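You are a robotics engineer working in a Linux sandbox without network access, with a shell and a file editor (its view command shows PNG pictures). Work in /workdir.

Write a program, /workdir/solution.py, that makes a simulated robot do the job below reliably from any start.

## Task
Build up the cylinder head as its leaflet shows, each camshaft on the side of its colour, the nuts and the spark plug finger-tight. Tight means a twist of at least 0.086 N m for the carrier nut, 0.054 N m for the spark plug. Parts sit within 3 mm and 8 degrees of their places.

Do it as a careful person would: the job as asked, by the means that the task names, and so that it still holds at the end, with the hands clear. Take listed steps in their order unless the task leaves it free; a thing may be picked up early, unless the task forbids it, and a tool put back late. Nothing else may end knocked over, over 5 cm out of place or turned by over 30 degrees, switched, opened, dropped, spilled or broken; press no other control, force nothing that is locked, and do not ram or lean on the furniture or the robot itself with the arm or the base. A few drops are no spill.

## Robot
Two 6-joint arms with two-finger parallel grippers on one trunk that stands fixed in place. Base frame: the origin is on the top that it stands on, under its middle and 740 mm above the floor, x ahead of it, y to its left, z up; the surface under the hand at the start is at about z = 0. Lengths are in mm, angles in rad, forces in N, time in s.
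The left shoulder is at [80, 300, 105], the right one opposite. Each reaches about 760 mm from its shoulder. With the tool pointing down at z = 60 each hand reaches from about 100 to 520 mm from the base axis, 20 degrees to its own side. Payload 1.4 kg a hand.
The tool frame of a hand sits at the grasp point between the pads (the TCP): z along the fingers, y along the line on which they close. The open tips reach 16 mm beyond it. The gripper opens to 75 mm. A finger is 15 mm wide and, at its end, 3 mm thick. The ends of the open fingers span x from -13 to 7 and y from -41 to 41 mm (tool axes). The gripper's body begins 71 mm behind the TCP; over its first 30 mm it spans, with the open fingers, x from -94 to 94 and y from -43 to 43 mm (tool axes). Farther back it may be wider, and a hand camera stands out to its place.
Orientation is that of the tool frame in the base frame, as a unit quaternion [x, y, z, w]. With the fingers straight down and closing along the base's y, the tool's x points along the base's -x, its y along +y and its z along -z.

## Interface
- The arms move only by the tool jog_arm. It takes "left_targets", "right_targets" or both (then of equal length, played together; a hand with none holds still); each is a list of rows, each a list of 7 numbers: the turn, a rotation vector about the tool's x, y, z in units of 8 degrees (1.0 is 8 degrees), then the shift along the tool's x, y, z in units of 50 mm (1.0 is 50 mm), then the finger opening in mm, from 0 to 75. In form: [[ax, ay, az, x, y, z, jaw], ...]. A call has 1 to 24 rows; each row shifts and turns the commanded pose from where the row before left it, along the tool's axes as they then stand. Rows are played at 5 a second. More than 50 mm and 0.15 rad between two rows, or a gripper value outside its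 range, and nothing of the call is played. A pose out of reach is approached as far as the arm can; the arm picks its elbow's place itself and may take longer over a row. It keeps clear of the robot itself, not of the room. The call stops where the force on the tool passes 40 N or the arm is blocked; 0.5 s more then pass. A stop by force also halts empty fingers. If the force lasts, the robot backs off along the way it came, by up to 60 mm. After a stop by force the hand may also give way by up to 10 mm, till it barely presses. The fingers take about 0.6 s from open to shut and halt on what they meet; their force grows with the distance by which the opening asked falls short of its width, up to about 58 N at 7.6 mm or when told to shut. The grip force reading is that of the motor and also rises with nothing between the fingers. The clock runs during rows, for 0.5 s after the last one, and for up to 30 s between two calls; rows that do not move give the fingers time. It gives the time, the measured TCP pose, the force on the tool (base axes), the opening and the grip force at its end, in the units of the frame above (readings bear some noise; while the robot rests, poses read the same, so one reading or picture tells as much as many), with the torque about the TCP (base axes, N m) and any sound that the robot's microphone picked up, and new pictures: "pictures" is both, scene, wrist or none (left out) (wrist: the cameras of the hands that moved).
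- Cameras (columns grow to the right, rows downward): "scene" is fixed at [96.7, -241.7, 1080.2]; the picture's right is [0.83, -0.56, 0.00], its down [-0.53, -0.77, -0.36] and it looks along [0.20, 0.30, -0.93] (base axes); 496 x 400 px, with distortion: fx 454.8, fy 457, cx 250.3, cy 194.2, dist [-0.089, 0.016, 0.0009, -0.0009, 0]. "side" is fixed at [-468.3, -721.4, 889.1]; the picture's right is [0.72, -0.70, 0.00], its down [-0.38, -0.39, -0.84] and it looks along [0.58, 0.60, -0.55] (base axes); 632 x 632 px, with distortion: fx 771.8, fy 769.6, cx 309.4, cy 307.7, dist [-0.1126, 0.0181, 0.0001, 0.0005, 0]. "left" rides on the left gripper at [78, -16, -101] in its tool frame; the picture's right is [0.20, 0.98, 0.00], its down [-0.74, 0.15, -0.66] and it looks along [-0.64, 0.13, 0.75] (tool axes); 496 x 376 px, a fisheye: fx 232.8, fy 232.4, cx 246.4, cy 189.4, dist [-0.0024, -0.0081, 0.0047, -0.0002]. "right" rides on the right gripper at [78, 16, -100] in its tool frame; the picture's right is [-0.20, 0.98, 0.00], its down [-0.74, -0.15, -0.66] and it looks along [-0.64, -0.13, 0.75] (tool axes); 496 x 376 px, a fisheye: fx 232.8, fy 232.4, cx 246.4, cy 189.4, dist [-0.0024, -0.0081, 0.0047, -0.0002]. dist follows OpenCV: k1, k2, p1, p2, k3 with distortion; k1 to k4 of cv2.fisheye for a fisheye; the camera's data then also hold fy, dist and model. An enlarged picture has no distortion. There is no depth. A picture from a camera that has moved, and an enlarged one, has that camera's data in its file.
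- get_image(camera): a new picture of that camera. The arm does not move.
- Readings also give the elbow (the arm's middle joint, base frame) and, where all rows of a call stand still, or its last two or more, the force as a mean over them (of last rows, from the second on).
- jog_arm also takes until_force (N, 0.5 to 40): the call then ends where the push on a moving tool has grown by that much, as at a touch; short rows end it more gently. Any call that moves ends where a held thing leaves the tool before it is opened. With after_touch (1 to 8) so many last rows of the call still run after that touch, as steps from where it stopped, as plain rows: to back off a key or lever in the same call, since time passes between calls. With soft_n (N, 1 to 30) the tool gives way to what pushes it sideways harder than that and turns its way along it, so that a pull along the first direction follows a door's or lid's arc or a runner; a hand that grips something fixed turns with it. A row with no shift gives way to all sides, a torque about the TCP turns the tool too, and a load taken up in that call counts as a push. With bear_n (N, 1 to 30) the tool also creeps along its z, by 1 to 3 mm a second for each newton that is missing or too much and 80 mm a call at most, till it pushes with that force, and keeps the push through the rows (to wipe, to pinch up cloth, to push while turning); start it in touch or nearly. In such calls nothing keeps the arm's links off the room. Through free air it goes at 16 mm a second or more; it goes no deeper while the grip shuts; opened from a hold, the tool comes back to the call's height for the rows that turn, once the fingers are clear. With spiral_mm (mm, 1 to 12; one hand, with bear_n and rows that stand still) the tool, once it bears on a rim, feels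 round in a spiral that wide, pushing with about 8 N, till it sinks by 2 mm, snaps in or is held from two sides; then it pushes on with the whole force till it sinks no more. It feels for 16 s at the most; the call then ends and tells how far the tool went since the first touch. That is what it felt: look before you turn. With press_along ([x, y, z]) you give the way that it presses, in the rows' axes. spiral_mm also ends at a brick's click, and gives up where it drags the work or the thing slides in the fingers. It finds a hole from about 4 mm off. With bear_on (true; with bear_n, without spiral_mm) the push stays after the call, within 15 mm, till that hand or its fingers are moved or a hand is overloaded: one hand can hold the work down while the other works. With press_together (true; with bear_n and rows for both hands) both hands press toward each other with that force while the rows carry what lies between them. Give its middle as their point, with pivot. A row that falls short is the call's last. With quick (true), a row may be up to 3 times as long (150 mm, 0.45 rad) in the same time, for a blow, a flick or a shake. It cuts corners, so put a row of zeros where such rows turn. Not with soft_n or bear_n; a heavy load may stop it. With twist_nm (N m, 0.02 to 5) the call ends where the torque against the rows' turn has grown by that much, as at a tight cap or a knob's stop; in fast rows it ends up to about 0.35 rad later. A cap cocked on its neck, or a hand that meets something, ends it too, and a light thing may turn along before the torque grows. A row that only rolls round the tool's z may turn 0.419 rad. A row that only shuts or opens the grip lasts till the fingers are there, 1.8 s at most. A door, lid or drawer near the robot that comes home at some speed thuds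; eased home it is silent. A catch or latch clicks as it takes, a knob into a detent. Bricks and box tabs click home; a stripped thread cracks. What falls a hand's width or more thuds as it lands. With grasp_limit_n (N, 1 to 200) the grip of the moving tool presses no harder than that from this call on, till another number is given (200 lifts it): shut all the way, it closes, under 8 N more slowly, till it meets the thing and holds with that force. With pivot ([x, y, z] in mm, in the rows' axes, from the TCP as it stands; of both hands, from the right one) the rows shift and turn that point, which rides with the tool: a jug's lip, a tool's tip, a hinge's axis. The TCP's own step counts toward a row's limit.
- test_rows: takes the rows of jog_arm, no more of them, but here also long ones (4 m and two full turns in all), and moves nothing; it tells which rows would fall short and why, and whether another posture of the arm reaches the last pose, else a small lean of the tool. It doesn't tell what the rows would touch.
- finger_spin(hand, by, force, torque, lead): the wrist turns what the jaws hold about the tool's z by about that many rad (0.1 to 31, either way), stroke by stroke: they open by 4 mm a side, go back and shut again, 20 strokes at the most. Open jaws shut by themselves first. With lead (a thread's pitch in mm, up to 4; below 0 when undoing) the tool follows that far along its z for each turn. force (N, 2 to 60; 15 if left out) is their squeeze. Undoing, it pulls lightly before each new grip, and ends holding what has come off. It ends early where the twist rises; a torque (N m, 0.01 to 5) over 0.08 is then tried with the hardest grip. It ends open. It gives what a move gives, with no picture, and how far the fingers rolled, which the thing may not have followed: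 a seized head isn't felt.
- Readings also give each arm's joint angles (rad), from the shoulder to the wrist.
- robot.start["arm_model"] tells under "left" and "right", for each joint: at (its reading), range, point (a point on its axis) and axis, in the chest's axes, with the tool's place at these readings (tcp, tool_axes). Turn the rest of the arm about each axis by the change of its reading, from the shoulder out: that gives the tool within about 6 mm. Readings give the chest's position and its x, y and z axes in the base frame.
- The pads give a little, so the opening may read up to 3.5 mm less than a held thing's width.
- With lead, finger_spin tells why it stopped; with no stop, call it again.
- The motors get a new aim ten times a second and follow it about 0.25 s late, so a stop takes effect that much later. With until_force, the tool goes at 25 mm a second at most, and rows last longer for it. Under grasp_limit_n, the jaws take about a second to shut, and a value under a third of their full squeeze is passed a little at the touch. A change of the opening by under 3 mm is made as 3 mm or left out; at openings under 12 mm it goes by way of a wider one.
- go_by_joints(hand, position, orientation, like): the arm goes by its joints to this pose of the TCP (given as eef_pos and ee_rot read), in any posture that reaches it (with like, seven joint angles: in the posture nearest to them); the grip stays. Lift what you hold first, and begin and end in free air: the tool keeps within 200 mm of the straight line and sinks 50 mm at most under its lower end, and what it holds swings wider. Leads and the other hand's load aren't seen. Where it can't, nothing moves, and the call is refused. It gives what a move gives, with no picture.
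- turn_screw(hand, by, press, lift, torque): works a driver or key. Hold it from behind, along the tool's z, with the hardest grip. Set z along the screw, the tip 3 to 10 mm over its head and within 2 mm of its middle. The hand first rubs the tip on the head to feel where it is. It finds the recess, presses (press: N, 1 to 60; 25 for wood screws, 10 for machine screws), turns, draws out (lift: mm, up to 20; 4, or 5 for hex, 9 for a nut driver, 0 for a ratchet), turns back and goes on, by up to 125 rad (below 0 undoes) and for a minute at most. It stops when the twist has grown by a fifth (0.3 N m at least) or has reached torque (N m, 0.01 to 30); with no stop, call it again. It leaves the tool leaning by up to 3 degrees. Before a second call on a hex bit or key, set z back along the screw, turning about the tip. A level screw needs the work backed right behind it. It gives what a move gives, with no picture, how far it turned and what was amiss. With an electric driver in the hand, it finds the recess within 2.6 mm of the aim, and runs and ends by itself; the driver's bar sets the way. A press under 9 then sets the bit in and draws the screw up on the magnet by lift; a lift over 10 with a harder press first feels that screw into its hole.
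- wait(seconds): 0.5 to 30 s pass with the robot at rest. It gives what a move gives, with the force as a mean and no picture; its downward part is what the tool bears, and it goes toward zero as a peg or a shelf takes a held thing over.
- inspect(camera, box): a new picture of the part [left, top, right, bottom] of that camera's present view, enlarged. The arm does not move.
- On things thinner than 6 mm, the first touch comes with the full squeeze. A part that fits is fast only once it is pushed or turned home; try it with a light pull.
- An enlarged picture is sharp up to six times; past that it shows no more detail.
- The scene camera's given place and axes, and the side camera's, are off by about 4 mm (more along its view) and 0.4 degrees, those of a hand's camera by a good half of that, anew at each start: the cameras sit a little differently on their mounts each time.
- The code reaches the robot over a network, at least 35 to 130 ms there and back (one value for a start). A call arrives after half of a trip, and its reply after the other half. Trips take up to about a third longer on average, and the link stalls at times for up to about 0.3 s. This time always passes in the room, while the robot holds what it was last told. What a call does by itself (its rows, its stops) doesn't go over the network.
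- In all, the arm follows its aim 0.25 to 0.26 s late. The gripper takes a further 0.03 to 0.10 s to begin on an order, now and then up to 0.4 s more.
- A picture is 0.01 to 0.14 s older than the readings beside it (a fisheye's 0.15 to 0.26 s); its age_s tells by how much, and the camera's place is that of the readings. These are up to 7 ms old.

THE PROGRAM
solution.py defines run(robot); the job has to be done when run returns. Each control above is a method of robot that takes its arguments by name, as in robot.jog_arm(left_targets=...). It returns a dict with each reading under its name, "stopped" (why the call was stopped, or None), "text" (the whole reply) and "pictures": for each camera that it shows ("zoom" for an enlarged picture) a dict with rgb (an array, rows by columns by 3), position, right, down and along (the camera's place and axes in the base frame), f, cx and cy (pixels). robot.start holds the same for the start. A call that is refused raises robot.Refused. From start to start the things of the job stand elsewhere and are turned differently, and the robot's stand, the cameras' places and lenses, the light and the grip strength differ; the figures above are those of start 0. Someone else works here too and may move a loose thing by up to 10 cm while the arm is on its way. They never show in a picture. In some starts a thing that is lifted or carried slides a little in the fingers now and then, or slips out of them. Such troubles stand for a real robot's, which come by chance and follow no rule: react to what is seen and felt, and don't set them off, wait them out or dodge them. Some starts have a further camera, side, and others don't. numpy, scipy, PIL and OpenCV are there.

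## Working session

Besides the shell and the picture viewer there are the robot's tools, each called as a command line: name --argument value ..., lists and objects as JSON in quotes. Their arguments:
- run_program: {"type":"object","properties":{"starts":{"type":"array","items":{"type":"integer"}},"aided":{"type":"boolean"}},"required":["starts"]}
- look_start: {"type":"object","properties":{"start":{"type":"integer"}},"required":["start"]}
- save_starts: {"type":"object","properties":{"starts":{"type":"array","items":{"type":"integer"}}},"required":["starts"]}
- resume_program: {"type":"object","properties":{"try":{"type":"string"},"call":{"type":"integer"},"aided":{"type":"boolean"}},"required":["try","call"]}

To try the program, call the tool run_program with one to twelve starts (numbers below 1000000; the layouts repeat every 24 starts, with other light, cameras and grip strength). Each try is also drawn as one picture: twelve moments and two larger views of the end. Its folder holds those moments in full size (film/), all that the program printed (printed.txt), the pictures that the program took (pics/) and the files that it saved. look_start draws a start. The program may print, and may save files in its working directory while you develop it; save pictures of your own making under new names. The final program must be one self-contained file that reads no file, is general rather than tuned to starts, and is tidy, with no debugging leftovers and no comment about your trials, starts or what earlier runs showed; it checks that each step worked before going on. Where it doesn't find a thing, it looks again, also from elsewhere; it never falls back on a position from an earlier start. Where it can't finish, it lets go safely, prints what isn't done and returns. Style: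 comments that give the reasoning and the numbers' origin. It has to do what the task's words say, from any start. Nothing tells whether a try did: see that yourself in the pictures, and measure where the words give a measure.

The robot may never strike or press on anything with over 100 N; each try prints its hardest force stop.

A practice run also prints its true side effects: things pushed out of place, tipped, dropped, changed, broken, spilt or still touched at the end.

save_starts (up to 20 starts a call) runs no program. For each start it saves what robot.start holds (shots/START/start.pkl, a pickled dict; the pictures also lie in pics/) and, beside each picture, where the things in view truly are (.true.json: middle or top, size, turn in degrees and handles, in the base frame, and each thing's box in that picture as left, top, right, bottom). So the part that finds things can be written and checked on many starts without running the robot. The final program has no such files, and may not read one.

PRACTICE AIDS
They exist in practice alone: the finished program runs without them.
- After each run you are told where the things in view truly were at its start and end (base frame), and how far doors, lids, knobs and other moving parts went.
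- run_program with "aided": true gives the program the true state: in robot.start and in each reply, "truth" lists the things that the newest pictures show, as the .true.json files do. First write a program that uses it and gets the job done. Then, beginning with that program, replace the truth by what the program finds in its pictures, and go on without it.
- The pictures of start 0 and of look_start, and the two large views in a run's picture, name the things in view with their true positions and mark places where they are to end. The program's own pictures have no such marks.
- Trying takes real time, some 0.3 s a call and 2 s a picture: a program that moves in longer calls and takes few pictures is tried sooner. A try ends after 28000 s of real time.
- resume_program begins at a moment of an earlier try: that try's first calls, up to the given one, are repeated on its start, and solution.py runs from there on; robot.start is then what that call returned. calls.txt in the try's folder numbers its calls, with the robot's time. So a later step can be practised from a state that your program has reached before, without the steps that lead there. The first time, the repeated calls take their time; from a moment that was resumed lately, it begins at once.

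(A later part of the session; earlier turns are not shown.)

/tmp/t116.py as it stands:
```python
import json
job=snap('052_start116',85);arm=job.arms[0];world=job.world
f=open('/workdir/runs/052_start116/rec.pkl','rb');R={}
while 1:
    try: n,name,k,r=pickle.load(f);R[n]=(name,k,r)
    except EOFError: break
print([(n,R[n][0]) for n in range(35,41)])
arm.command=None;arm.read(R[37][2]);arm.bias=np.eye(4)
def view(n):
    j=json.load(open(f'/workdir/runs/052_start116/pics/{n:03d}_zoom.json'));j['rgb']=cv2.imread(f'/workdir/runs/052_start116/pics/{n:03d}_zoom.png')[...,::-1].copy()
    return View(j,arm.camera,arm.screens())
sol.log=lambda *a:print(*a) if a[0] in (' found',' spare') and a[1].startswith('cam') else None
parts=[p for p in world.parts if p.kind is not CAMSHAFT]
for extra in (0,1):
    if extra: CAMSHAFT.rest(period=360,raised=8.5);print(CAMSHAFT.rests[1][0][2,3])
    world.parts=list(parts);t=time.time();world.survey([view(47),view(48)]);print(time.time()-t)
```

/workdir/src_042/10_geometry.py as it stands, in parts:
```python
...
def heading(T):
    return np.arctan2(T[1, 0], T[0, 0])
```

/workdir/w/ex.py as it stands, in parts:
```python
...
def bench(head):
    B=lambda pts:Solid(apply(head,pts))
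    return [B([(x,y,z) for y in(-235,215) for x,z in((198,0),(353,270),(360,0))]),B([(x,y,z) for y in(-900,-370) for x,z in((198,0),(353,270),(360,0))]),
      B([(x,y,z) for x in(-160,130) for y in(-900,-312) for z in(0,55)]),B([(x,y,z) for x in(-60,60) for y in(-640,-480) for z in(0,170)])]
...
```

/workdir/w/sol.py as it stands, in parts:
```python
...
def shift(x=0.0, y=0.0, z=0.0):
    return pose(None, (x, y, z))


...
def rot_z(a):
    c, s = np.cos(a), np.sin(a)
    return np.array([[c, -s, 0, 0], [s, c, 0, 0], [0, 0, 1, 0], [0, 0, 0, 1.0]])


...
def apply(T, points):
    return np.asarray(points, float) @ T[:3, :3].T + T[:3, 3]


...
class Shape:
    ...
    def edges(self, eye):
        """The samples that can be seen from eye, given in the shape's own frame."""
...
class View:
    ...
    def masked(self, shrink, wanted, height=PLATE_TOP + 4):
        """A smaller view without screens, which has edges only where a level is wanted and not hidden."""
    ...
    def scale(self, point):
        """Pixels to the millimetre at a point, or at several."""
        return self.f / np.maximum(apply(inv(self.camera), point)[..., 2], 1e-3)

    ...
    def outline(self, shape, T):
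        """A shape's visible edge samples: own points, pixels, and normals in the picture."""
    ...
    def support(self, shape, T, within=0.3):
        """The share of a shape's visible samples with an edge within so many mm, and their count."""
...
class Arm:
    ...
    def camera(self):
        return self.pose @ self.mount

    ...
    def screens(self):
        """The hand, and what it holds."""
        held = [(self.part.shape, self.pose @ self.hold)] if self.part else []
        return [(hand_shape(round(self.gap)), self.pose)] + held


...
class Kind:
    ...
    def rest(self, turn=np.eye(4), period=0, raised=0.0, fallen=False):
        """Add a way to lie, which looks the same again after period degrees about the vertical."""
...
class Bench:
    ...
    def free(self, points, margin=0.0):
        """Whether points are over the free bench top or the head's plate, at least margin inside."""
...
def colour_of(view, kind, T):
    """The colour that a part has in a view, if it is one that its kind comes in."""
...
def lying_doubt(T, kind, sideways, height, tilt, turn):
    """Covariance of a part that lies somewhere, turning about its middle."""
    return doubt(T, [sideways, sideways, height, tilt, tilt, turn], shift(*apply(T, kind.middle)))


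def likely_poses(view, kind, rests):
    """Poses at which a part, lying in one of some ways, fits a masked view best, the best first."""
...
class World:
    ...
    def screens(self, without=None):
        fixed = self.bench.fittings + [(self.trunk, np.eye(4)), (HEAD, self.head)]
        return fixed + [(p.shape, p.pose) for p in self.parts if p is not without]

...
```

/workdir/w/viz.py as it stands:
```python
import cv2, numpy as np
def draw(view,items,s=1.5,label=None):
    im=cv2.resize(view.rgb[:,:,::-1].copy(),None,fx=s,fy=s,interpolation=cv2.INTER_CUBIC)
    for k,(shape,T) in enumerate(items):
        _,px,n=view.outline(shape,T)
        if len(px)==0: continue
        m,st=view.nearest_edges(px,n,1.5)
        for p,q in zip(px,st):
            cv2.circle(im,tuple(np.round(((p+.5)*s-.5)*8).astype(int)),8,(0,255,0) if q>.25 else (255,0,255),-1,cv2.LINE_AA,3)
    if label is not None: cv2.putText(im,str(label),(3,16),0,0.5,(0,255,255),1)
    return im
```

```bash
cd /workdir/w; sed -i '/^sol.log=lambda/,$d' /tmp/t116.py; cat /tmp/t116.py > /tmp/t2.py; cat >> /tmp/t2.py <<'EOF'
import viz
np.set_printoptions(precision=2)
world.parts=[p for p in world.parts if p.kind is not CAMSHAFT]
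CAMSHAFT.rest(period=360,raised=8.5)
ims=[]
for n in (47,48):
    v=view(n);v.screens+=world.screens();m=v.masked(2,lambda p:world.bench.free(p,-30))
    t=time.time();g=likely_poses(m,CAMSHAFT,CAMSHAFT.rests);print(n,time.time()-t,v.scale(np.array([324,591,34.])))
    for T in g[:9]: print(apply(T,CAMSHAFT.middle).round(),round(heading(T)/DEG))
    T=shift(324,582,34)@rot_z(-3*DEG)
    T=fit(v,CAMSHAFT.outline,T,lying_doubt(T,CAMSHAFT,4,6,0.08,0.15),(5,4,3,2,1.5,1));print('true',apply(T,CAMSHAFT.middle),v.support(CAMSHAFT.outline,T,0.6),colour_of(v,CAMSHAFT,T),len(CAMSHAFT.outline.edges(apply(inv(T),v.camera[:3,3]))[0]))
    R_=shift(365,583,0)@rot_z(-3*DEG);R_=fit(v,RACK.outline,R_,lying_doubt(R_,RACK,4,0.1,0.002,0.15),(5,4,3,2,1.5,1));print('rack',v.support(RACK.outline,R_,0.6))
    ims.append(viz.draw(v,[(CAMSHAFT.outline,T)],1.5,''));ims.append(cv2.resize(m.rgb[...,::-1]*m.mask[...,None],ims[-1].shape[1::-1]))
cv2.imwrite('/tmp/a.png',np.vstack([np.hstack([cv2.resize(i,(700,540)) for i in ims[k:k+2]]) for k in (0,2)]))
EOF
./P < /tmp/t2.py
```

```text
[(35, 'inspect'), (36, 'test_rows'), (37, 'jog_arm'), (38, 'inspect'), (39, 'inspect'), (40, 'test_rows')]
47 8.154776811599731 2.04318514320374
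[406. 587.  34.] -6
[419. 633.  18.] 0
[411. 611.  34.] -7
[426. 658.  18.] 154
[408. 642.  34.] -44
[403. 649.  18.] 7
[397. 547.  18.] 0
[333. 553.  34.] -94
[404. 636.  18.] 176
true [324.89 593.97  35.84] (0.6092880308529816, 121) red 287
rack (0.651525208400034, 276)
48 13.297600746154785 1.1086162004739841
[324. 595.  18.] 0
[326. 596.  18.] 0
[412. 601.  34.] 0
[414. 591.  18.] 0
[404. 594.  18.] -5
[320. 566.  18.] -8
[364. 531.  18.] 74
[321. 546.  34.] -8
[697. 654.  18.] 107
true [324.31 593.68  34.24] (0.5102065410263182, 284) red 284
rack (0.5678734371625541, 342)
```

View /tmp/a.png

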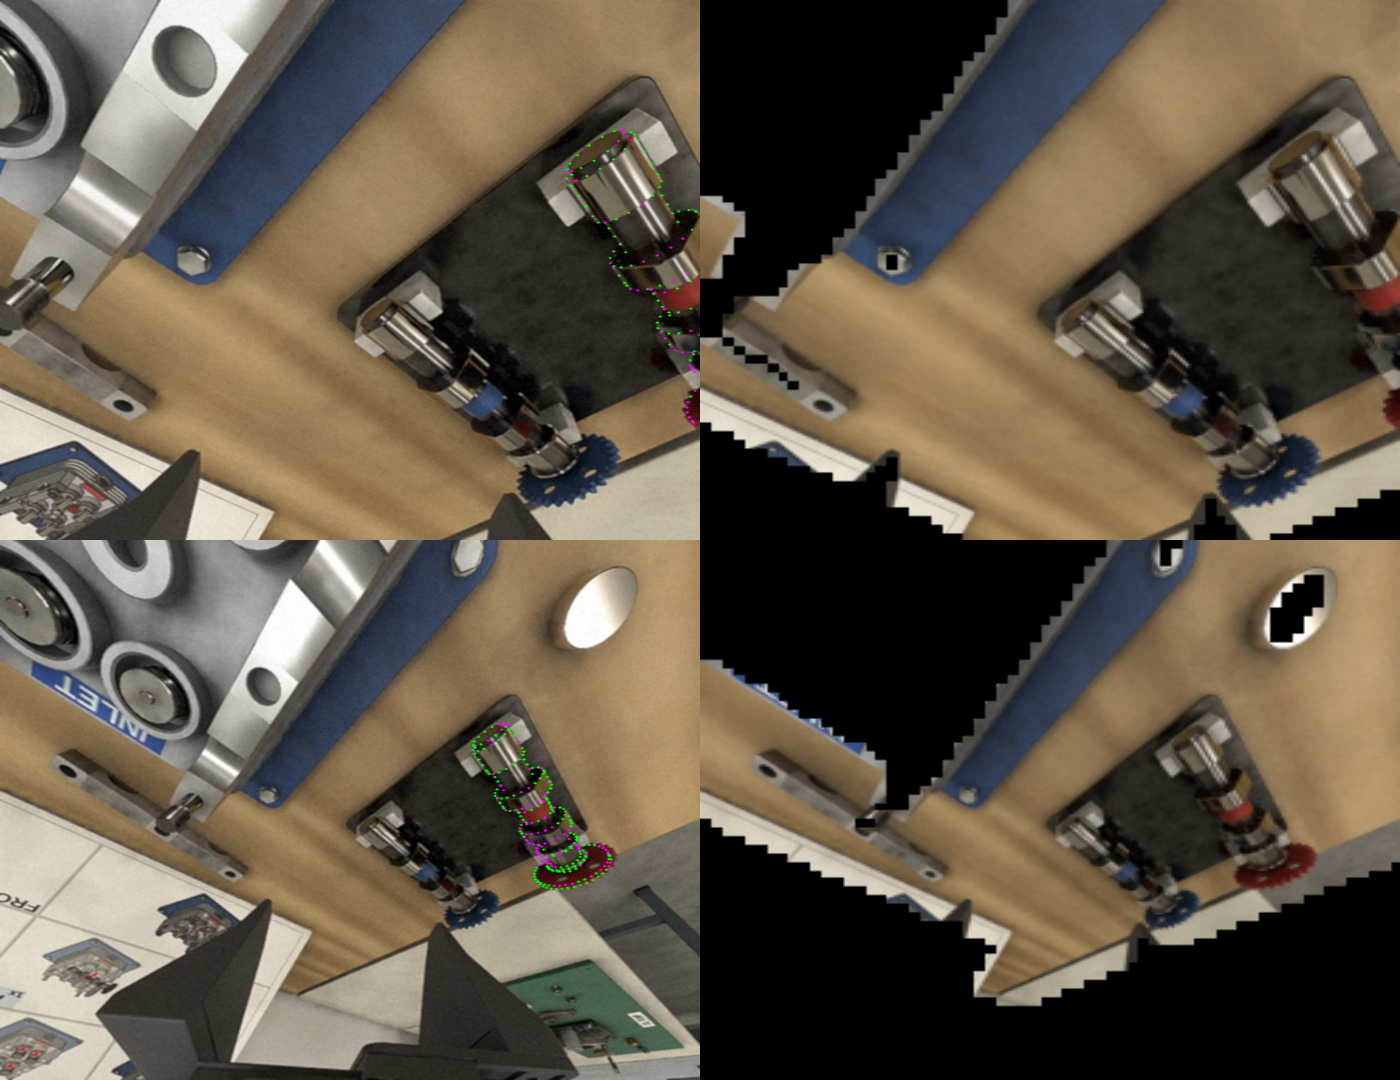

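```bash
cd /workdir; ls; wc -l src/*.py w/final.py; cat src/80_job.py
```

```text
build.sh
pics
runs
shots
solution.py
src
src_042
start0
w
    23 src/00_head.py
    73 src/10_geometry.py
   158 src/20_shape.py
   204 src/25_models.py
   240 src/30_view.py
   334 src/40_arm.py
   136 src/45_space.py
    55 src/50_calibrate.py
   148 src/55_kinds.py
   218 src/60_survey.py
   139 src/65_world.py
   265 src/70_plan.py
   129 src/75_closeup.py
   634 src/80_job.py
  2711 w/final.py
  5467 total


# ---------------------------------------------------------------------------
# The job.
# ---------------------------------------------------------------------------
# The leaflet's steps in their order: kind, colour, and the seat in the head's frame.
STEPS = ([(TAPPET, None, shift(a * VALVE_X, b * VALVE_Y, 62.0)) for a in (1, -1) for b in SIGNS]
         + [(PLUG, None, shift(z=62.2))]
         + [(DOWEL, None, shift(0, b * WALL_Y, 87.0)) for b in SIGNS]
         + [(CAMSHAFT, "blue", shift(VALVE_X, 0, WALL_TOP)), (CAMSHAFT, "red", shift(-VALVE_X, 0, WALL_TOP))]
         + [(CARRIER, None, shift(0, b * WALL_Y, WALL_TOP)) for b in SIGNS]
         + [(NUT, None, shift(a * STUD_X, b * WALL_Y, 116.0)) for a, b in ((1, -1), (-1, 1), (1, 1), (-1, -1))])
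TUCKED = np.array([0, -0.2, 1.3, 1.45, 0, 0])     # the hand is 300 mm up, over everything on the bench
PARKED = np.array([2.1, 0.2, 1.2, 1.3, 0, 0])     # the left arm, behind the bench and out of the cameras' way
# A thread counts as tight once it takes this much more twist (N m) than it did running free: over
# both 0.086 and 0.054, and under the 0.2 at which the fingers slip on the plug's insulator.
TIGHT_TWIST = 0.12
FREE_TWIST = 0.08                                 # what the wrist's own friction reads as
TRIES = 30


class Job:
    def __init__(self, robot):
        self.robot = robot
        self.arms = [Arm(robot, name) for name in ("left", "right")]
        self.arm = None                           # the one that is out; the other one is parked
        self.eye, self.world = None, None
        self.done, self.attempt = [], None        # the steps, and the tool's pose for the move in hand
        self.trouble = None                       # what last went wrong

    # -- getting about -----------------------------------------------------------------------
    def swing(self, arm, outward):
        """Between the parking place and the tucked pose, high over the bench."""
        side = np.array([1 if arm.name == "left" else -1, 1, 1, 1, 1, 1])
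        aside = side * np.r_[1.7, TUCKED[1:]]
        marks = [aside, TUCKED] if outward else [np.r_[arm.q[0], TUCKED[1:]], aside, side * PARKED]
        arm.follow(joint_lines(arm, [arm.q] + marks, 38.0))

    def park(self):
        arm = self.arm
        if arm:
            arm.bias = np.eye(4)
            arm.follow(route(arm, np.r_[arm.q[0], TUCKED[1:]], self.world.space()))
            self.swing(arm, False)
            self.arm = None

    def use(self, arm):
        if arm is not self.arm:
            self.park()
            self.arm = arm
            self.swing(arm, True)
        if not arm.calibrated:
            self.calibrate()

    def go(self, T):
        arm = self.arm
        arm.bias = np.eye(4)
        q = leant(arm, T)
        if q is None:
            raise Trouble(f"the {arm.name} arm does not reach so far")
        arm.follow(route(arm, q, self.world.space()))

    def rise(self, by, learn=0):
        """Up and away, as far as the arm can."""
        arm = self.arm
        if abs(apply(arm.pose, TIPS)[2] + by / 2 - arm.base[2]) < 30 and (arm.part or abs(arm.pose[2, 1]) < 0.07):
            return arm.heave(by)
        for height in np.arange(by, 0, -4.0):
            goal = raised(arm, arm.pose, height, empty=not arm.part)
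            if goal is not None and arm.line(goal):
                return arm.move(goal, 8.0, learn)

    # -- getting to know the place -----------------------------------------------------------
    def begin(self):
        for arm in self.arms:
            # A hand may start right beside the head, so it first goes straight up.
            start = arm.pose
            arm.follow([q for z in range(15, 130, 15) if (q := lifted(arm, start, z)) is not None] or [arm.q])
            arm.anchor()
            self.swing(arm, False)
        fixed = [FixedCamera(self.robot, name) for name in ("scene", "side") if name in self.robot.start["pictures"]]
        for eye in fixed + self.arms + fixed:
            if eye in self.arms:
                self.swing(eye, True)
            head = spot_head(eye)
            if eye in self.arms:
                self.swing(eye, False)
            if head is not None:
                break
        else:
            raise Impasse("no camera shows the cylinder head")
        self.eye = eye if eye in fixed else fixed[0]
        self.world = World(Bench(head, spot_leaflet(self.eye, head)), self.arms)
        self.overview()
        # The bare head shows its edges best, so the right arm is calibrated now if it may be wanted.
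        for arm in self.arms[::-1]:
            if arm.reach(head[:3, 3]) < 600:
                self.persist(lambda: self.use(arm) or True, 1)
        self.find(lambda: not any(map(self.world.lacks, KINDS)), 12)

    def calibrate(self):
        """Look at the head from poses that differ in the wrist's roll and pitch, and in the arm's reach."""
        arm, world, head = self.arm, self.world, self.world.head
        azimuth, reach = arm.azimuth(head[:3, 3]), arm.reach(head[:3, 3])
        sightings, mounted, (shape, screens) = [], False, world.landmark(KINDS)
        for other in self.arms:                   # the fixed camera's error is the same for both
            if other.calibrated:
                arm.foot = arm.base + (other.foot - other.base) * (1, 1, 0)
        # Two spare poses stand in for views that fail.
        for roll, lean, back, z in ((0, 0.15, 60, 168), (1.2, 0.15, 0, 168), (-1.0, 0.15, 50, 168), (0, 0.6, 130, 135),
                                    (0, -0.1, -10, 200), (0.5, 0.3, 90, 180), (-0.5, 0.3, 90, 180)):
            if len(sightings) == 5:
                break
            try:
                self.go(tool_down(arm.around(azimuth, np.clip(reach - back, 190, 450), z), azimuth + roll, lean))
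                mounted = mounted or find_mount(arm)
                view = arm.look(apply(head, HEAD_MIDDLE), 105 if sightings else 125)
            except Trouble:
                log(" cal failed", __import__("sys").exc_info()[1].args[0])  # DEV
                continue
            view.screens += screens
            support, seen = sight_head(view, arm.pose, shape, head, len(sightings))
            show(view, [(shape, seen)], f"cal {support:.2f}")  # DEV
            log(" cal", arm.name, mounted, support, to_step(inv(head) @ seen) * [1, 1, 1, 57, 57, 57])  # DEV
            if support > 0.7:
                sightings.append((arm.sagged(arm.q), inv(view.camera) @ seen))
                solve_offsets(arm, sightings, head)
        if len(sightings) < 3:
            raise Trouble(f"the {arm.name} hand's camera does not make out the head")
        arm.calibrated = True
        log(" offsets", arm.offsets * 1e3, "foot", arm.foot - arm.base)  # DEV

    def overview(self):
        """Survey the bench with the fixed camera, the arms out of its way."""
        self.park()
        views = [self.eye.look(middle, 150) for middle in tiles(self.eye, self.world.places[::2], 150)]
        for view in filter(None, views):
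            view.screens = [arm.limbs() for arm in self.arms]
        self.world.survey(list(filter(None, views)))

    def vantages(self, places, chances):
        """Poses from which a hand's camera sees some places, as (worth, arm, joints), the best first."""
        found, space, screens = [], self.world.space(), self.world.screens()
        for arm, out, aside, roll in itertools.product(self.arms, (230, 320, 410, 500), (-0.3, 0, 0.3),
                                                       (0, -0.8, 0.8, -1.5, 1.5)):
            azimuth = arm.azimuth(places.mean(axis=0)) + aside
            q = leant(arm, tool_down(arm.around(azimuth, out, 160), azimuth + roll, 0.1))
            if q is None or abs(out - arm.reach(places.mean(axis=0))) > 300:
                continue
            T = arm.pose_at(q)
            camera = T @ arm.mount
            seen = in_sight(self.robot, arm.name, camera, places, 25)
            if seen.any() and space.clearance(hand_solids(arm, 75), T) > 18:
                seen &= unhidden(screens + [(hand_shape(round(arm.gap)), T)], camera[:3, 3], places, 6.0)
                worth = chances[seen] @ np.minimum(300 / norm(places[seen] - camera[:3, 3]), 1)
                found.append((worth * (1 - 0.03 * abs(roll)) * (1 if arm is self.arms[0] else 0.5), arm, q))
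        return sorted(found, key=lambda f: -f[0])

    def find(self, found, looks):
        """Look about until something is found: where it most likely is, and each time from elsewhere."""
        used = []
        for count in range(looks):
            if found():
                break
            if count % 12 == 6 and self.done:
                self.overview()
                continue
            places, chances = self.world.likeliest()
            for _, arm, q in [v for v in self.vantages(places, chances)
                              if all(np.abs(v[2] - other).max() > 0.2 for other in used)][:3]:
                used.append(q)
                try:
                    self.use(arm)
                    self.go(arm.pose_at(q))
                    # A long thing is often cut off by the border of the closer picture.
                    wide = any(self.world.lacks(kind) for kind in KINDS if kind.long)
                    views = [arm.look(places.mean(axis=0), radius) for radius in (115, 200)[:1 + wide]]
                except Trouble:
                    continue
                log(" look", arm.name, places.mean(axis=0).round(), chances.sum())  # DEV
                known = list(self.world.parts)
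                self.world.survey(views)
                # From afar, any long edge may pass for a part that lies askew.
                for part in [p for p in self.world.parts if p not in known and p.kind.long and self.world.lost]:
                    with suppress(Trouble):
                        self.pinpoint(part, 14)
                show(views[-1], [(p.kind.outline, p.pose) for p in self.world.parts], "find")  # DEV
                break
            self.world.discount(places)
        return found()

    # -- close looks -------------------------------------------------------------------------
    def register(self, point=None, radius=105, bare=False):
        """Look at the head, and take it that the hand is off by as much as the head seems to be.

        Without a point it looks at all of the head that is in view, and allows for a larger error.
        The carriers cover most of the head's top, so they count as part of it; but they have half a
        millimetre of play, so for an aim it is taken bare.
        """
        arm, head, wide = self.arm, self.world.head, point is None
        shape, screens = self.world.landmark(() if bare else (CARRIER,))
        if wide:
            points = apply(head, HEAD.points)
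            points = points[in_sight(self.robot, arm.name, arm.camera, points, 20)]
            if len(points) < 50:
                raise Trouble("the head is not in view")
            point = points.mean(axis=0)
        view = arm.look(point, radius)
        view.screens += screens
        if wide:
            support, seen = search(view, shape, [head], 6,
                                   lambda T: doubt(T, [3, 3, 3, 0.01, 0.01, 0.01], shift(*point)),
                                   apply(inv(head), point), False, 2)[0]
        else:
            seen = fit(view, shape, head, doubt(head, [1, 1, 1, 0.003, 0.003, 0.003], arm.pose), NARROWING[1:])
            support = view.support(shape, seen)[0]
        show(view, [(shape, seen)], f"head {support:.2f}")  # DEV
        log("   head", support, view.support(shape, seen)[1], apply(head @ inv(seen), point) - point)  # DEV
        if support > 0.55:
            arm.bias = head @ inv(seen) @ arm.bias
        elif wide:
            raise Trouble("the head is not made out")
        else:
            self.register()

    def examine(self, part, reach, seat=None):
        """Measure where a part is. Tells whether it was made out."""
        arm, kind, before = self.arm, part.kind, part.pose
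        view = arm.look(part.middle, kind.radius + reach + 5)
        view.screens += self.world.screens(part)
        on_head = self.world.on_head(part.middle)
        support, seen = locate(view, kind, before, reach, part.askew, on_head)
        show(view, [(kind.shape, seen), (kind.shape, before)][:1], f"part {support:.2f}", kind.name, before)  # DEV
        log("   part", support, apply(seen, kind.middle) - part.middle, to_step(inv(before) @ seen)[3:] / DEG, true(kind, seen))  # DEV
        if support < kind.least:
            return False
        part.pose = seen
        if kind is CAMSHAFT:
            return True
        if seat is not None:
            # A picture hardly tells how far off a part is, but it is on the seat's axis.
            eye = view.camera[:3, 3]
            ray = part.middle - eye
            slide = ray * (ray[:2] @ (seat[:2, 3] - eye[:2]) / (ray[:2] @ ray[:2]) - 1)
            if norm(slide) < 7:
                part.pose = shift(*slide) @ part.pose
        elif not (on_head or part.askew and (abs(seen[2, 0]) > 2.5 * DEG or part.middle[2] > 16)):
            # It stands at a known height; what seems otherwise is the arm's error.
            fix = shift(z=(kind.middle if part.askew else apply(before, kind.middle))[2] - part.middle[2])
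            arm.bias, part.pose = fix @ arm.bias, fix @ part.pose
        return True

    def miss(self, part):
        self.world.lose(part)
        raise Trouble(f"the {part.kind.name} is not where it was")

    def pinpoint(self, part, reach):
        """Measure a part that is to be handled. One that is not there is struck off."""
        if not self.examine(part, reach):
            self.miss(part)

    def confirm(self, part, seat, there=True):
        """Measure how a part lies on the head; if that is unclear, from two other sides too."""
        arm = self.arm
        for turn in (0, 0.9, -0.9):
            with suppress(Trouble):
                if turn or not there:
                    self.go(tool_down((*part.middle[:2], 172), arm.azimuth(part.middle) + turn, 0.15))
                    self.register()
                self.register(part.middle, 75)
                if self.examine(part, 5, seat):
                    part.checked = True
                    log("  confirm", part.kind.name, offset(part, seat)[0], offset(part, seat)[1] / DEG)  # DEV
                    return
        self.miss(part)

    def check_hold(self, fresh=False):
        """Make sure that the part is in the fingers, and measure how; it may have slid."""
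< truncated lines 305-380 >
...ole[:3, 3] - arm.camera[:3, 3])) + 0.8 * EZ) @ hole
        arm.move(shift(z=7) @ rim @ inv(arm.hold), 6.0)
        self.register(hole[:3, 3], 62)
        arm.heave(-11 - (arm.pose @ arm.hold - rim)[2, 3])
        # The push bends the arm, and may tip the plug in the fingers.
        self.register(hole[:3, 3], 62)
        self.check_hold()
        plug = arm.pose @ arm.hold
        ray = unit(plug[:3, 3] - arm.camera[:3, 3])
        # The touch is good to 0.4 mm in height, the picture to 2 mm in depth; a flat ray lets the touch tell less.
        slide = (rim - plug)[2, 3] * ray[2] / (ray[2] ** 2 + (0.4 / 2) ** 2)
        log("   gauge2", (rim - plug)[2, 3], slide, ray, true(PLUG, plug), true(PLUG, shift(*slide * ray) @ plug))  # DEV
        if abs(slide) < 8:
            arm.hold = inv(arm.pose) @ shift(*slide * ray) @ plug
        arm.heave(5)

    def aim(self, place):
        """Bring the held part to a pose just over the head, by what the camera sees of the head."""
        arm, kind = self.arm, self.arm.part.kind
        goal, point = place @ inv(arm.hold), arm.hold[:3, 3]
        turn = 0.35 * DEG if kind.long else 2 * DEG             # 0.4 mm at a carrier's stud holes
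        arm.move(shift(z=2) @ goal, 6.0)
        for _ in range(4):
            arm.settle(goal, point, 0.35, 1.2, 1.0 * DEG, turn, 10)
            self.register(place[:3, 3] - 8 * EZ, max(62, kind.radius + 10), bare=True)
            error = arm.error(goal, point)
            log("   aim", error[:3], error[3:] / DEG)  # DEV
            if norm(error[:2]) < 0.5 and abs(error[5]) < 1.3 * turn:
                break

    def lower(self, place, start, enough):
        """Let the held part down from start mm over a pose. Tells whether it came to within enough of it."""
        arm = self.arm
        goal, point = place @ inv(arm.hold), arm.hold[:3, 3]
        for z in np.arange(start - 3.5, -20, -3.5):
            arm.move(shift(z=z) @ goal, 6.0, 0)
            height = -arm.error(goal, point)[2]
            log("    z", z, -arm.error(goal, point)[:3], arm.reply[arm.name + "_ft_force"], true(arm.part.kind, arm.pose @ arm.hold))  # DEV
            # The arm gives 2 mm to the newton: 3 mm is a touch, 11 mm a push that a chamfer turns aside.
            if height - z > (3.0 if height < enough else 11.0):
                break
        return height < enough

    def let_go(self, opening):
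        arm, part = self.arm, self.arm.part
        part.pose = arm.pose @ arm.hold
        log("   unload", (arm.centre - arm.unloaded[0]) * 1e3, (arm.width - arm.unloaded[1]) * 1e3)  # DEV
        arm.unload()
        self.world.parts.append(part)
        arm.release(opening)
        before = apply(arm.pose, TIPS)  # DEV
        self.rise(overhead(part.kind, part.pose, arm.pose) + 3)
        log("   risen", apply(arm.pose, TIPS) - before)  # DEV

    def set_down(self, place, opening, rack=None):
        """Lay the held part on the table, in the camshafts' rest or back where it came from."""
        arm, part = self.arm, self.arm.part
        high = 16.0 if rack or part.kind is PLUG else 8.0     # over the V-blocks, or the stand's boss
        self.go(shift(z=high + 14) @ place @ inv(arm.hold))
        if rack:
            place = inv(rack.pose) @ place
            self.examine(rack, 14)                # if the shaft hides it, it is taken to be where it was
            place = rack.pose @ place
        self.check_hold()
        above = shift(z=high) @ place @ inv(arm.hold)
        arm.move(above, 6.0)
        arm.settle(above, arm.hold[:3, 3], 1.2, 3.0, 1.5 * DEG, 1.5 * DEG)
        self.lower(place, high, 4.0)
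        self.let_go(opening)
        part.pose = place
        if part.kind is CARRIER:                  # one that was let go on an edge has fallen flat
            part.pose = place @ rolled(-carrier_roll(place))
            part.pose[2, 3] += 9 - part.middle[2]
        if arm is not self.arms[0]:               # it would be in the left arm's way
            self.park()

    def deliver(self, seat):
        """Put the held part into its seat or, failing that, down where it can be taken better."""
        arm, part, kind = self.arm, self.arm.part, self.arm.part.kind
        part.pose = arm.pose @ arm.hold if kind is not CAMSHAFT else part.pose
        plan = Plan(self.world, self.arms, part, seat)
        # A nut that is held by its corners (by its flats the gap reads 12 mm) would tip as it met the stud.
        steady = part.misses < 5 and not (kind is NUT and arm.gap > 12.7)
        station = plan.delivery(arm, Grasp(inv(arm.hold), arm.gap + 1.5), steady)
        if station is None:
            if part.misses < 2:
                raise Trouble(f"there is nowhere to put the {kind.name} as it is held")
            return self.set_down(part.origin, arm.gap + 9)
        log(" deliver", "seat" if station.site is plan.goal else station.place[:3, 3].round(), station.cost, station.stroke / DEG, camshaft_roll(station.place) / DEG)  # DEV
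        self.attempt = station.place @ inv(arm.hold)
        if station.site is not plan.goal:
            return self.set_down(station.place, station.opening, station.site.rack)
        place = shift(z=-plan.end * (not kind.thread)) @ station.place
        start = kind.entry + 2.5 - (place[2, 3] - seat[2, 3])
        if norm((arm.pose @ arm.hold)[:3, 3] - place[:3, 3]) > start + 20:
            self.go(shift(z=start + 20) @ place @ inv(arm.hold))
        # The picture is least sure along its line of sight, so later tries are spread that way.
        along = unit((place[:3, 3] - arm.camera[:3, 3]) * (1, 1, 0))
        place = shift(*along * (0, 0, 0.7, -0.7, 0, 1.3, -1.3)[part.misses % 7]) @ place
        self.register()
        self.check_hold()
        if kind is PLUG:
            self.gauge(shift(z=kind.entry - plan.end) @ place)
        self.aim(shift(z=start) @ place)
        arm.heave(start - 7 - (arm.pose @ arm.hold - place)[2, 3])
        log("    dip", start - 7, (arm.pose @ arm.hold - place)[:3, 3], true(kind, arm.pose @ arm.hold))  # DEV
        if not self.lower(place, start - 7, kind.drop) and not kind.thread:
            self.check_hold()                     # if it has slid just now, it only seems too high
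        away = (arm.pose @ arm.hold - place)[:3, 3]
        # A nut that has slid off the stud's end goes down beside it: aside, or well below the thread's start.
        if away[2] > kind.drop or kind is NUT and (norm(away[:2]) > 4.2 or away[2] < -2.8):
            arm.move(shift(z=start + 8) @ place @ inv(arm.hold), 6.0, 0)
            raise Trouble(f"the {kind.name} did not go in")
        if kind is CAMSHAFT:
            # 3 N slide it to the side that it leans to, and as many from above keep it from riding up there.
            arm.move(shift(*seat[:3, :3] @ (-6.0, 0, -6.0)) @ arm.pose, 5.0, 0)
            log("    z side", -arm.error(place @ inv(arm.hold), arm.hold[:3, 3])[:3], true(kind, arm.pose @ arm.hold))  # DEV
        if station.stroke:
            # The thread only catches under a light push, and has to before the part is let go.
            self.turn(place, arm.hold, (-3.0, 0), (-3.4, station.stroke))
        self.let_go(station.opening)
        part.askew = kind is CAMSHAFT
        self.confirm(part, seat)

    def turn(self, place, hold, start, end, jaw=None):
        """Turn the hand about a part's axis, between two (height, clockwise angle) pairs."""
        arm = self.arm
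        marks = np.linspace(start, end, int(abs(end[1] - start[1]) / (7.9 * DEG)) + 2)[1:]
        path = [arm.joints_for(place @ shift(z=z) @ rot_z(-angle) @ inv(hold), 0.01) for z, angle in marks]
        if any(q is None for q in path):
            raise Trouble("the wrist cannot make the stroke")
        arm.follow(path, 0.4 * (arm.gap > 17 and jaw is None), jaw)

    def tighten(self, part, seat):
        """Screw a part home stroke by stroke, till it is down and resists."""
        station = Plan(self.world, self.arms, part, seat).screwing()
        arm, kind, place, stroke = station.arm, part.kind, station.place, station.stroke
        log(" tighten", arm.name, "grasp", kind.grasps.index(station.grasp), station.cost, stroke / DEG)  # DEV
        self.use(arm)
        travel, pitch = kind.thread
        hold, lead = inv(station.grasp.pose), pitch * stroke / (2 * np.pi)
        height = offset(part, seat)[0][2]
        arm.jaw = opening = station.opening + 2               # room for a nut's corners
        T = shift(z=height) @ place @ station.grasp.pose
        self.attempt, part.pose = T, shift(z=height) @ place
        self.go(shift(z=overhead(kind, part.pose, T) + 8) @ T)
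        self.register()
        self.approach(part, station.grasp, 1.2)
        arm.move(T, 6.0, 0)
        twists, firm = [FREE_TWIST] * 3, False
        for count in range(int(2 * travel / lead) + 6):
            arm.settle(shift(z=height) @ place @ inv(hold), hold[:3, 3], 1.3, 1.3, 2 * DEG, 4 * DEG, 4)
            if count % 5 == 4:
                part.pose = shift(z=height) @ place
                self.register(part.middle, 75)
                self.examine(part, 5, seat)
                log("  height", offset(part, seat)[0])  # DEV
                height = max(offset(part, seat)[0][2], 0.0)
            press = 3.0 if height > travel - pitch else 0.5
            # Near the end the stroke is made in short steps, to feel the twist rise before the jaws slip.
            marks = np.linspace((height - press, 0), (height - press - lead, stroke),
                                2 if height > lead + 0.7 else round(stroke / (15 * DEG)) + 1)
            for start, end in zip(marks, marks[1:]):
                self.turn(place, hold, start, end, jaw=0 if arm.jaw else None)
                twists.append(arm.reply[arm.name + "_moment"][2])
                log("    turn", count, height, end[1] / DEG, -arm.error(place @ shift(z=end[0]) @ rot_z(-end[1]) @ inv(hold), hold[:3, 3])[:3], "M", twists[-1], "gap", arm.gap)  # DEV
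                # One reading is only good to 0.03 N m, so three are taken together.
                firm = np.mean(twists[-3:]) > min(np.median(twists), 1.5 * FREE_TWIST) + TIGHT_TWIST
                if firm:
                    break
            if arm.gap < 4:
                raise Trouble(f"the fingers lost the {kind.name}")
            height = max(height - lead, 0.0)
            arm.release(opening)
            if firm:
                break
            self.turn(place, hold, (height, end[1]), (height, 0))
        part.pose = shift(z=height) @ place
        self.rise(overhead(kind, part.pose, arm.pose) + 3)
        self.confirm(part, seat)
        part.tight = firm and offset(part, seat)[0][2] < 1.2
        if not part.tight:
            raise Trouble(f"the {kind.name} did not screw home")

    def recover(self):
        """After a step has failed: note what the hand holds, get it into free air and know its command."""
        arm = self.arm
        if self.attempt is not None:
            self.world.failures.append(self.attempt)
        if arm is None:
            return
        if not arm.sure:
            self.rise(25)
            arm.anchor()
        if arm.part:
            arm.part.misses += 1
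        if arm.part and arm.gap < 4:
            arm.part.pose = arm.pose @ arm.hold
            self.world.lose(arm.part)
            arm.unload()
        if not arm.part:
            if arm.jaw == 0:
                arm.release(max(arm.gap + 9, 20))
            self.rise(25)

    # -- the steps ---------------------------------------------------------------------------
    def advance(self, kind, colour, seat):
        """Make the next move toward filling a seat. Tells whether it is filled."""
        world = self.world
        if self.arm and self.arm.part:
            return self.deliver(seat)
        # A part that has just gone missing is sought first, for it may lie in the way, or in the seat.
        if world.lost and not world.lost[-1].sought:
            self.find(lambda: not world.lacks(kind), 8)
            for part in world.lost:
                part.sought = True
        if not self.find(lambda: world.loose(kind, colour), 40):
            raise Impasse(f"no {kind.name} is to be found")
        part = min(world.loose(kind, colour),
                   key=lambda p: (not world.on_head(p.middle), p.tries // 3, norm(p.middle - seat[:3, 3])))
        away, angle = offset(part, seat)
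        if not part.checked and world.on_head(part.middle) and norm(away[:2]) < 8:
            self.use(self.arms[0])
            self.confirm(part, seat, there=False)
        elif kind.thread and norm(away[:2]) < 3 and away[2] < kind.thread[0] + 2:
            part.seated = part.tight
            if not part.tight:
                self.tighten(part, seat)
        # Of the 3 mm and 8 degrees that the task allows, some is left for the measure's own error.
        elif norm(away[:2]) < 2.4 and -3 < away[2] < 1.8 and angle < 5.5 * DEG:
            part.seated = True
        else:
            part.tries += 1
            self.fetch(part, seat)
        if part.seated:
            part.pose = seat @ shift(*away[:2]) if kind.long else seat
        return part.seated

    def persist(self, move, tries):
        """Make a move again and again, whatever goes wrong in it, till it tells that it is through."""
        for _ in range(tries):
            try:
                self.attempt = None
                if move():
                    return True
            except (Trouble, self.robot.Refused, np.linalg.LinAlgError) as trouble:
                log("TROUBLE", str(trouble))  # DEV
                self.trouble = str(trouble)
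                with suppress(Trouble):
                    self.recover()
        return False

    def install(self, step):
        kind, colour, seat = step
        log("STEP", len(self.done), kind.name)  # DEV
        self.trouble = "it would not stay in its seat"
        if not self.persist(lambda: self.advance(kind, colour, self.world.head @ seat), TRIES):
            raise Impasse(f"a {kind.name} could not be fitted ({self.trouble})")
        self.done.append(step)

    def leave(self):
        """Make the next move toward empty hands and parked arms. Tells whether they are."""
        arm = self.arm
        if arm and arm.part:
            self.set_down(arm.part.origin, arm.gap + 9)
        self.park()
        return True


def run(robot):
    job = Job(robot)
    try:
        job.begin()
        for step in STEPS:
            job.install(step)
    except Exception as reason:                   # whatever it is, the hands have to be cleared
        print(f"Stopped: {reason}.")
    if not job.persist(job.leave, 4):
        print(f"The arms could not be cleared away: {job.trouble}.")
    left = Counter(f"{colour or ''} {kind.name}".strip() for kind, colour, _ in STEPS[len(job.done):])
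    print("Not done: " + ", ".join(f"{n} x {name}" for name, n in left.items()) if left else "The head is built up.")
```

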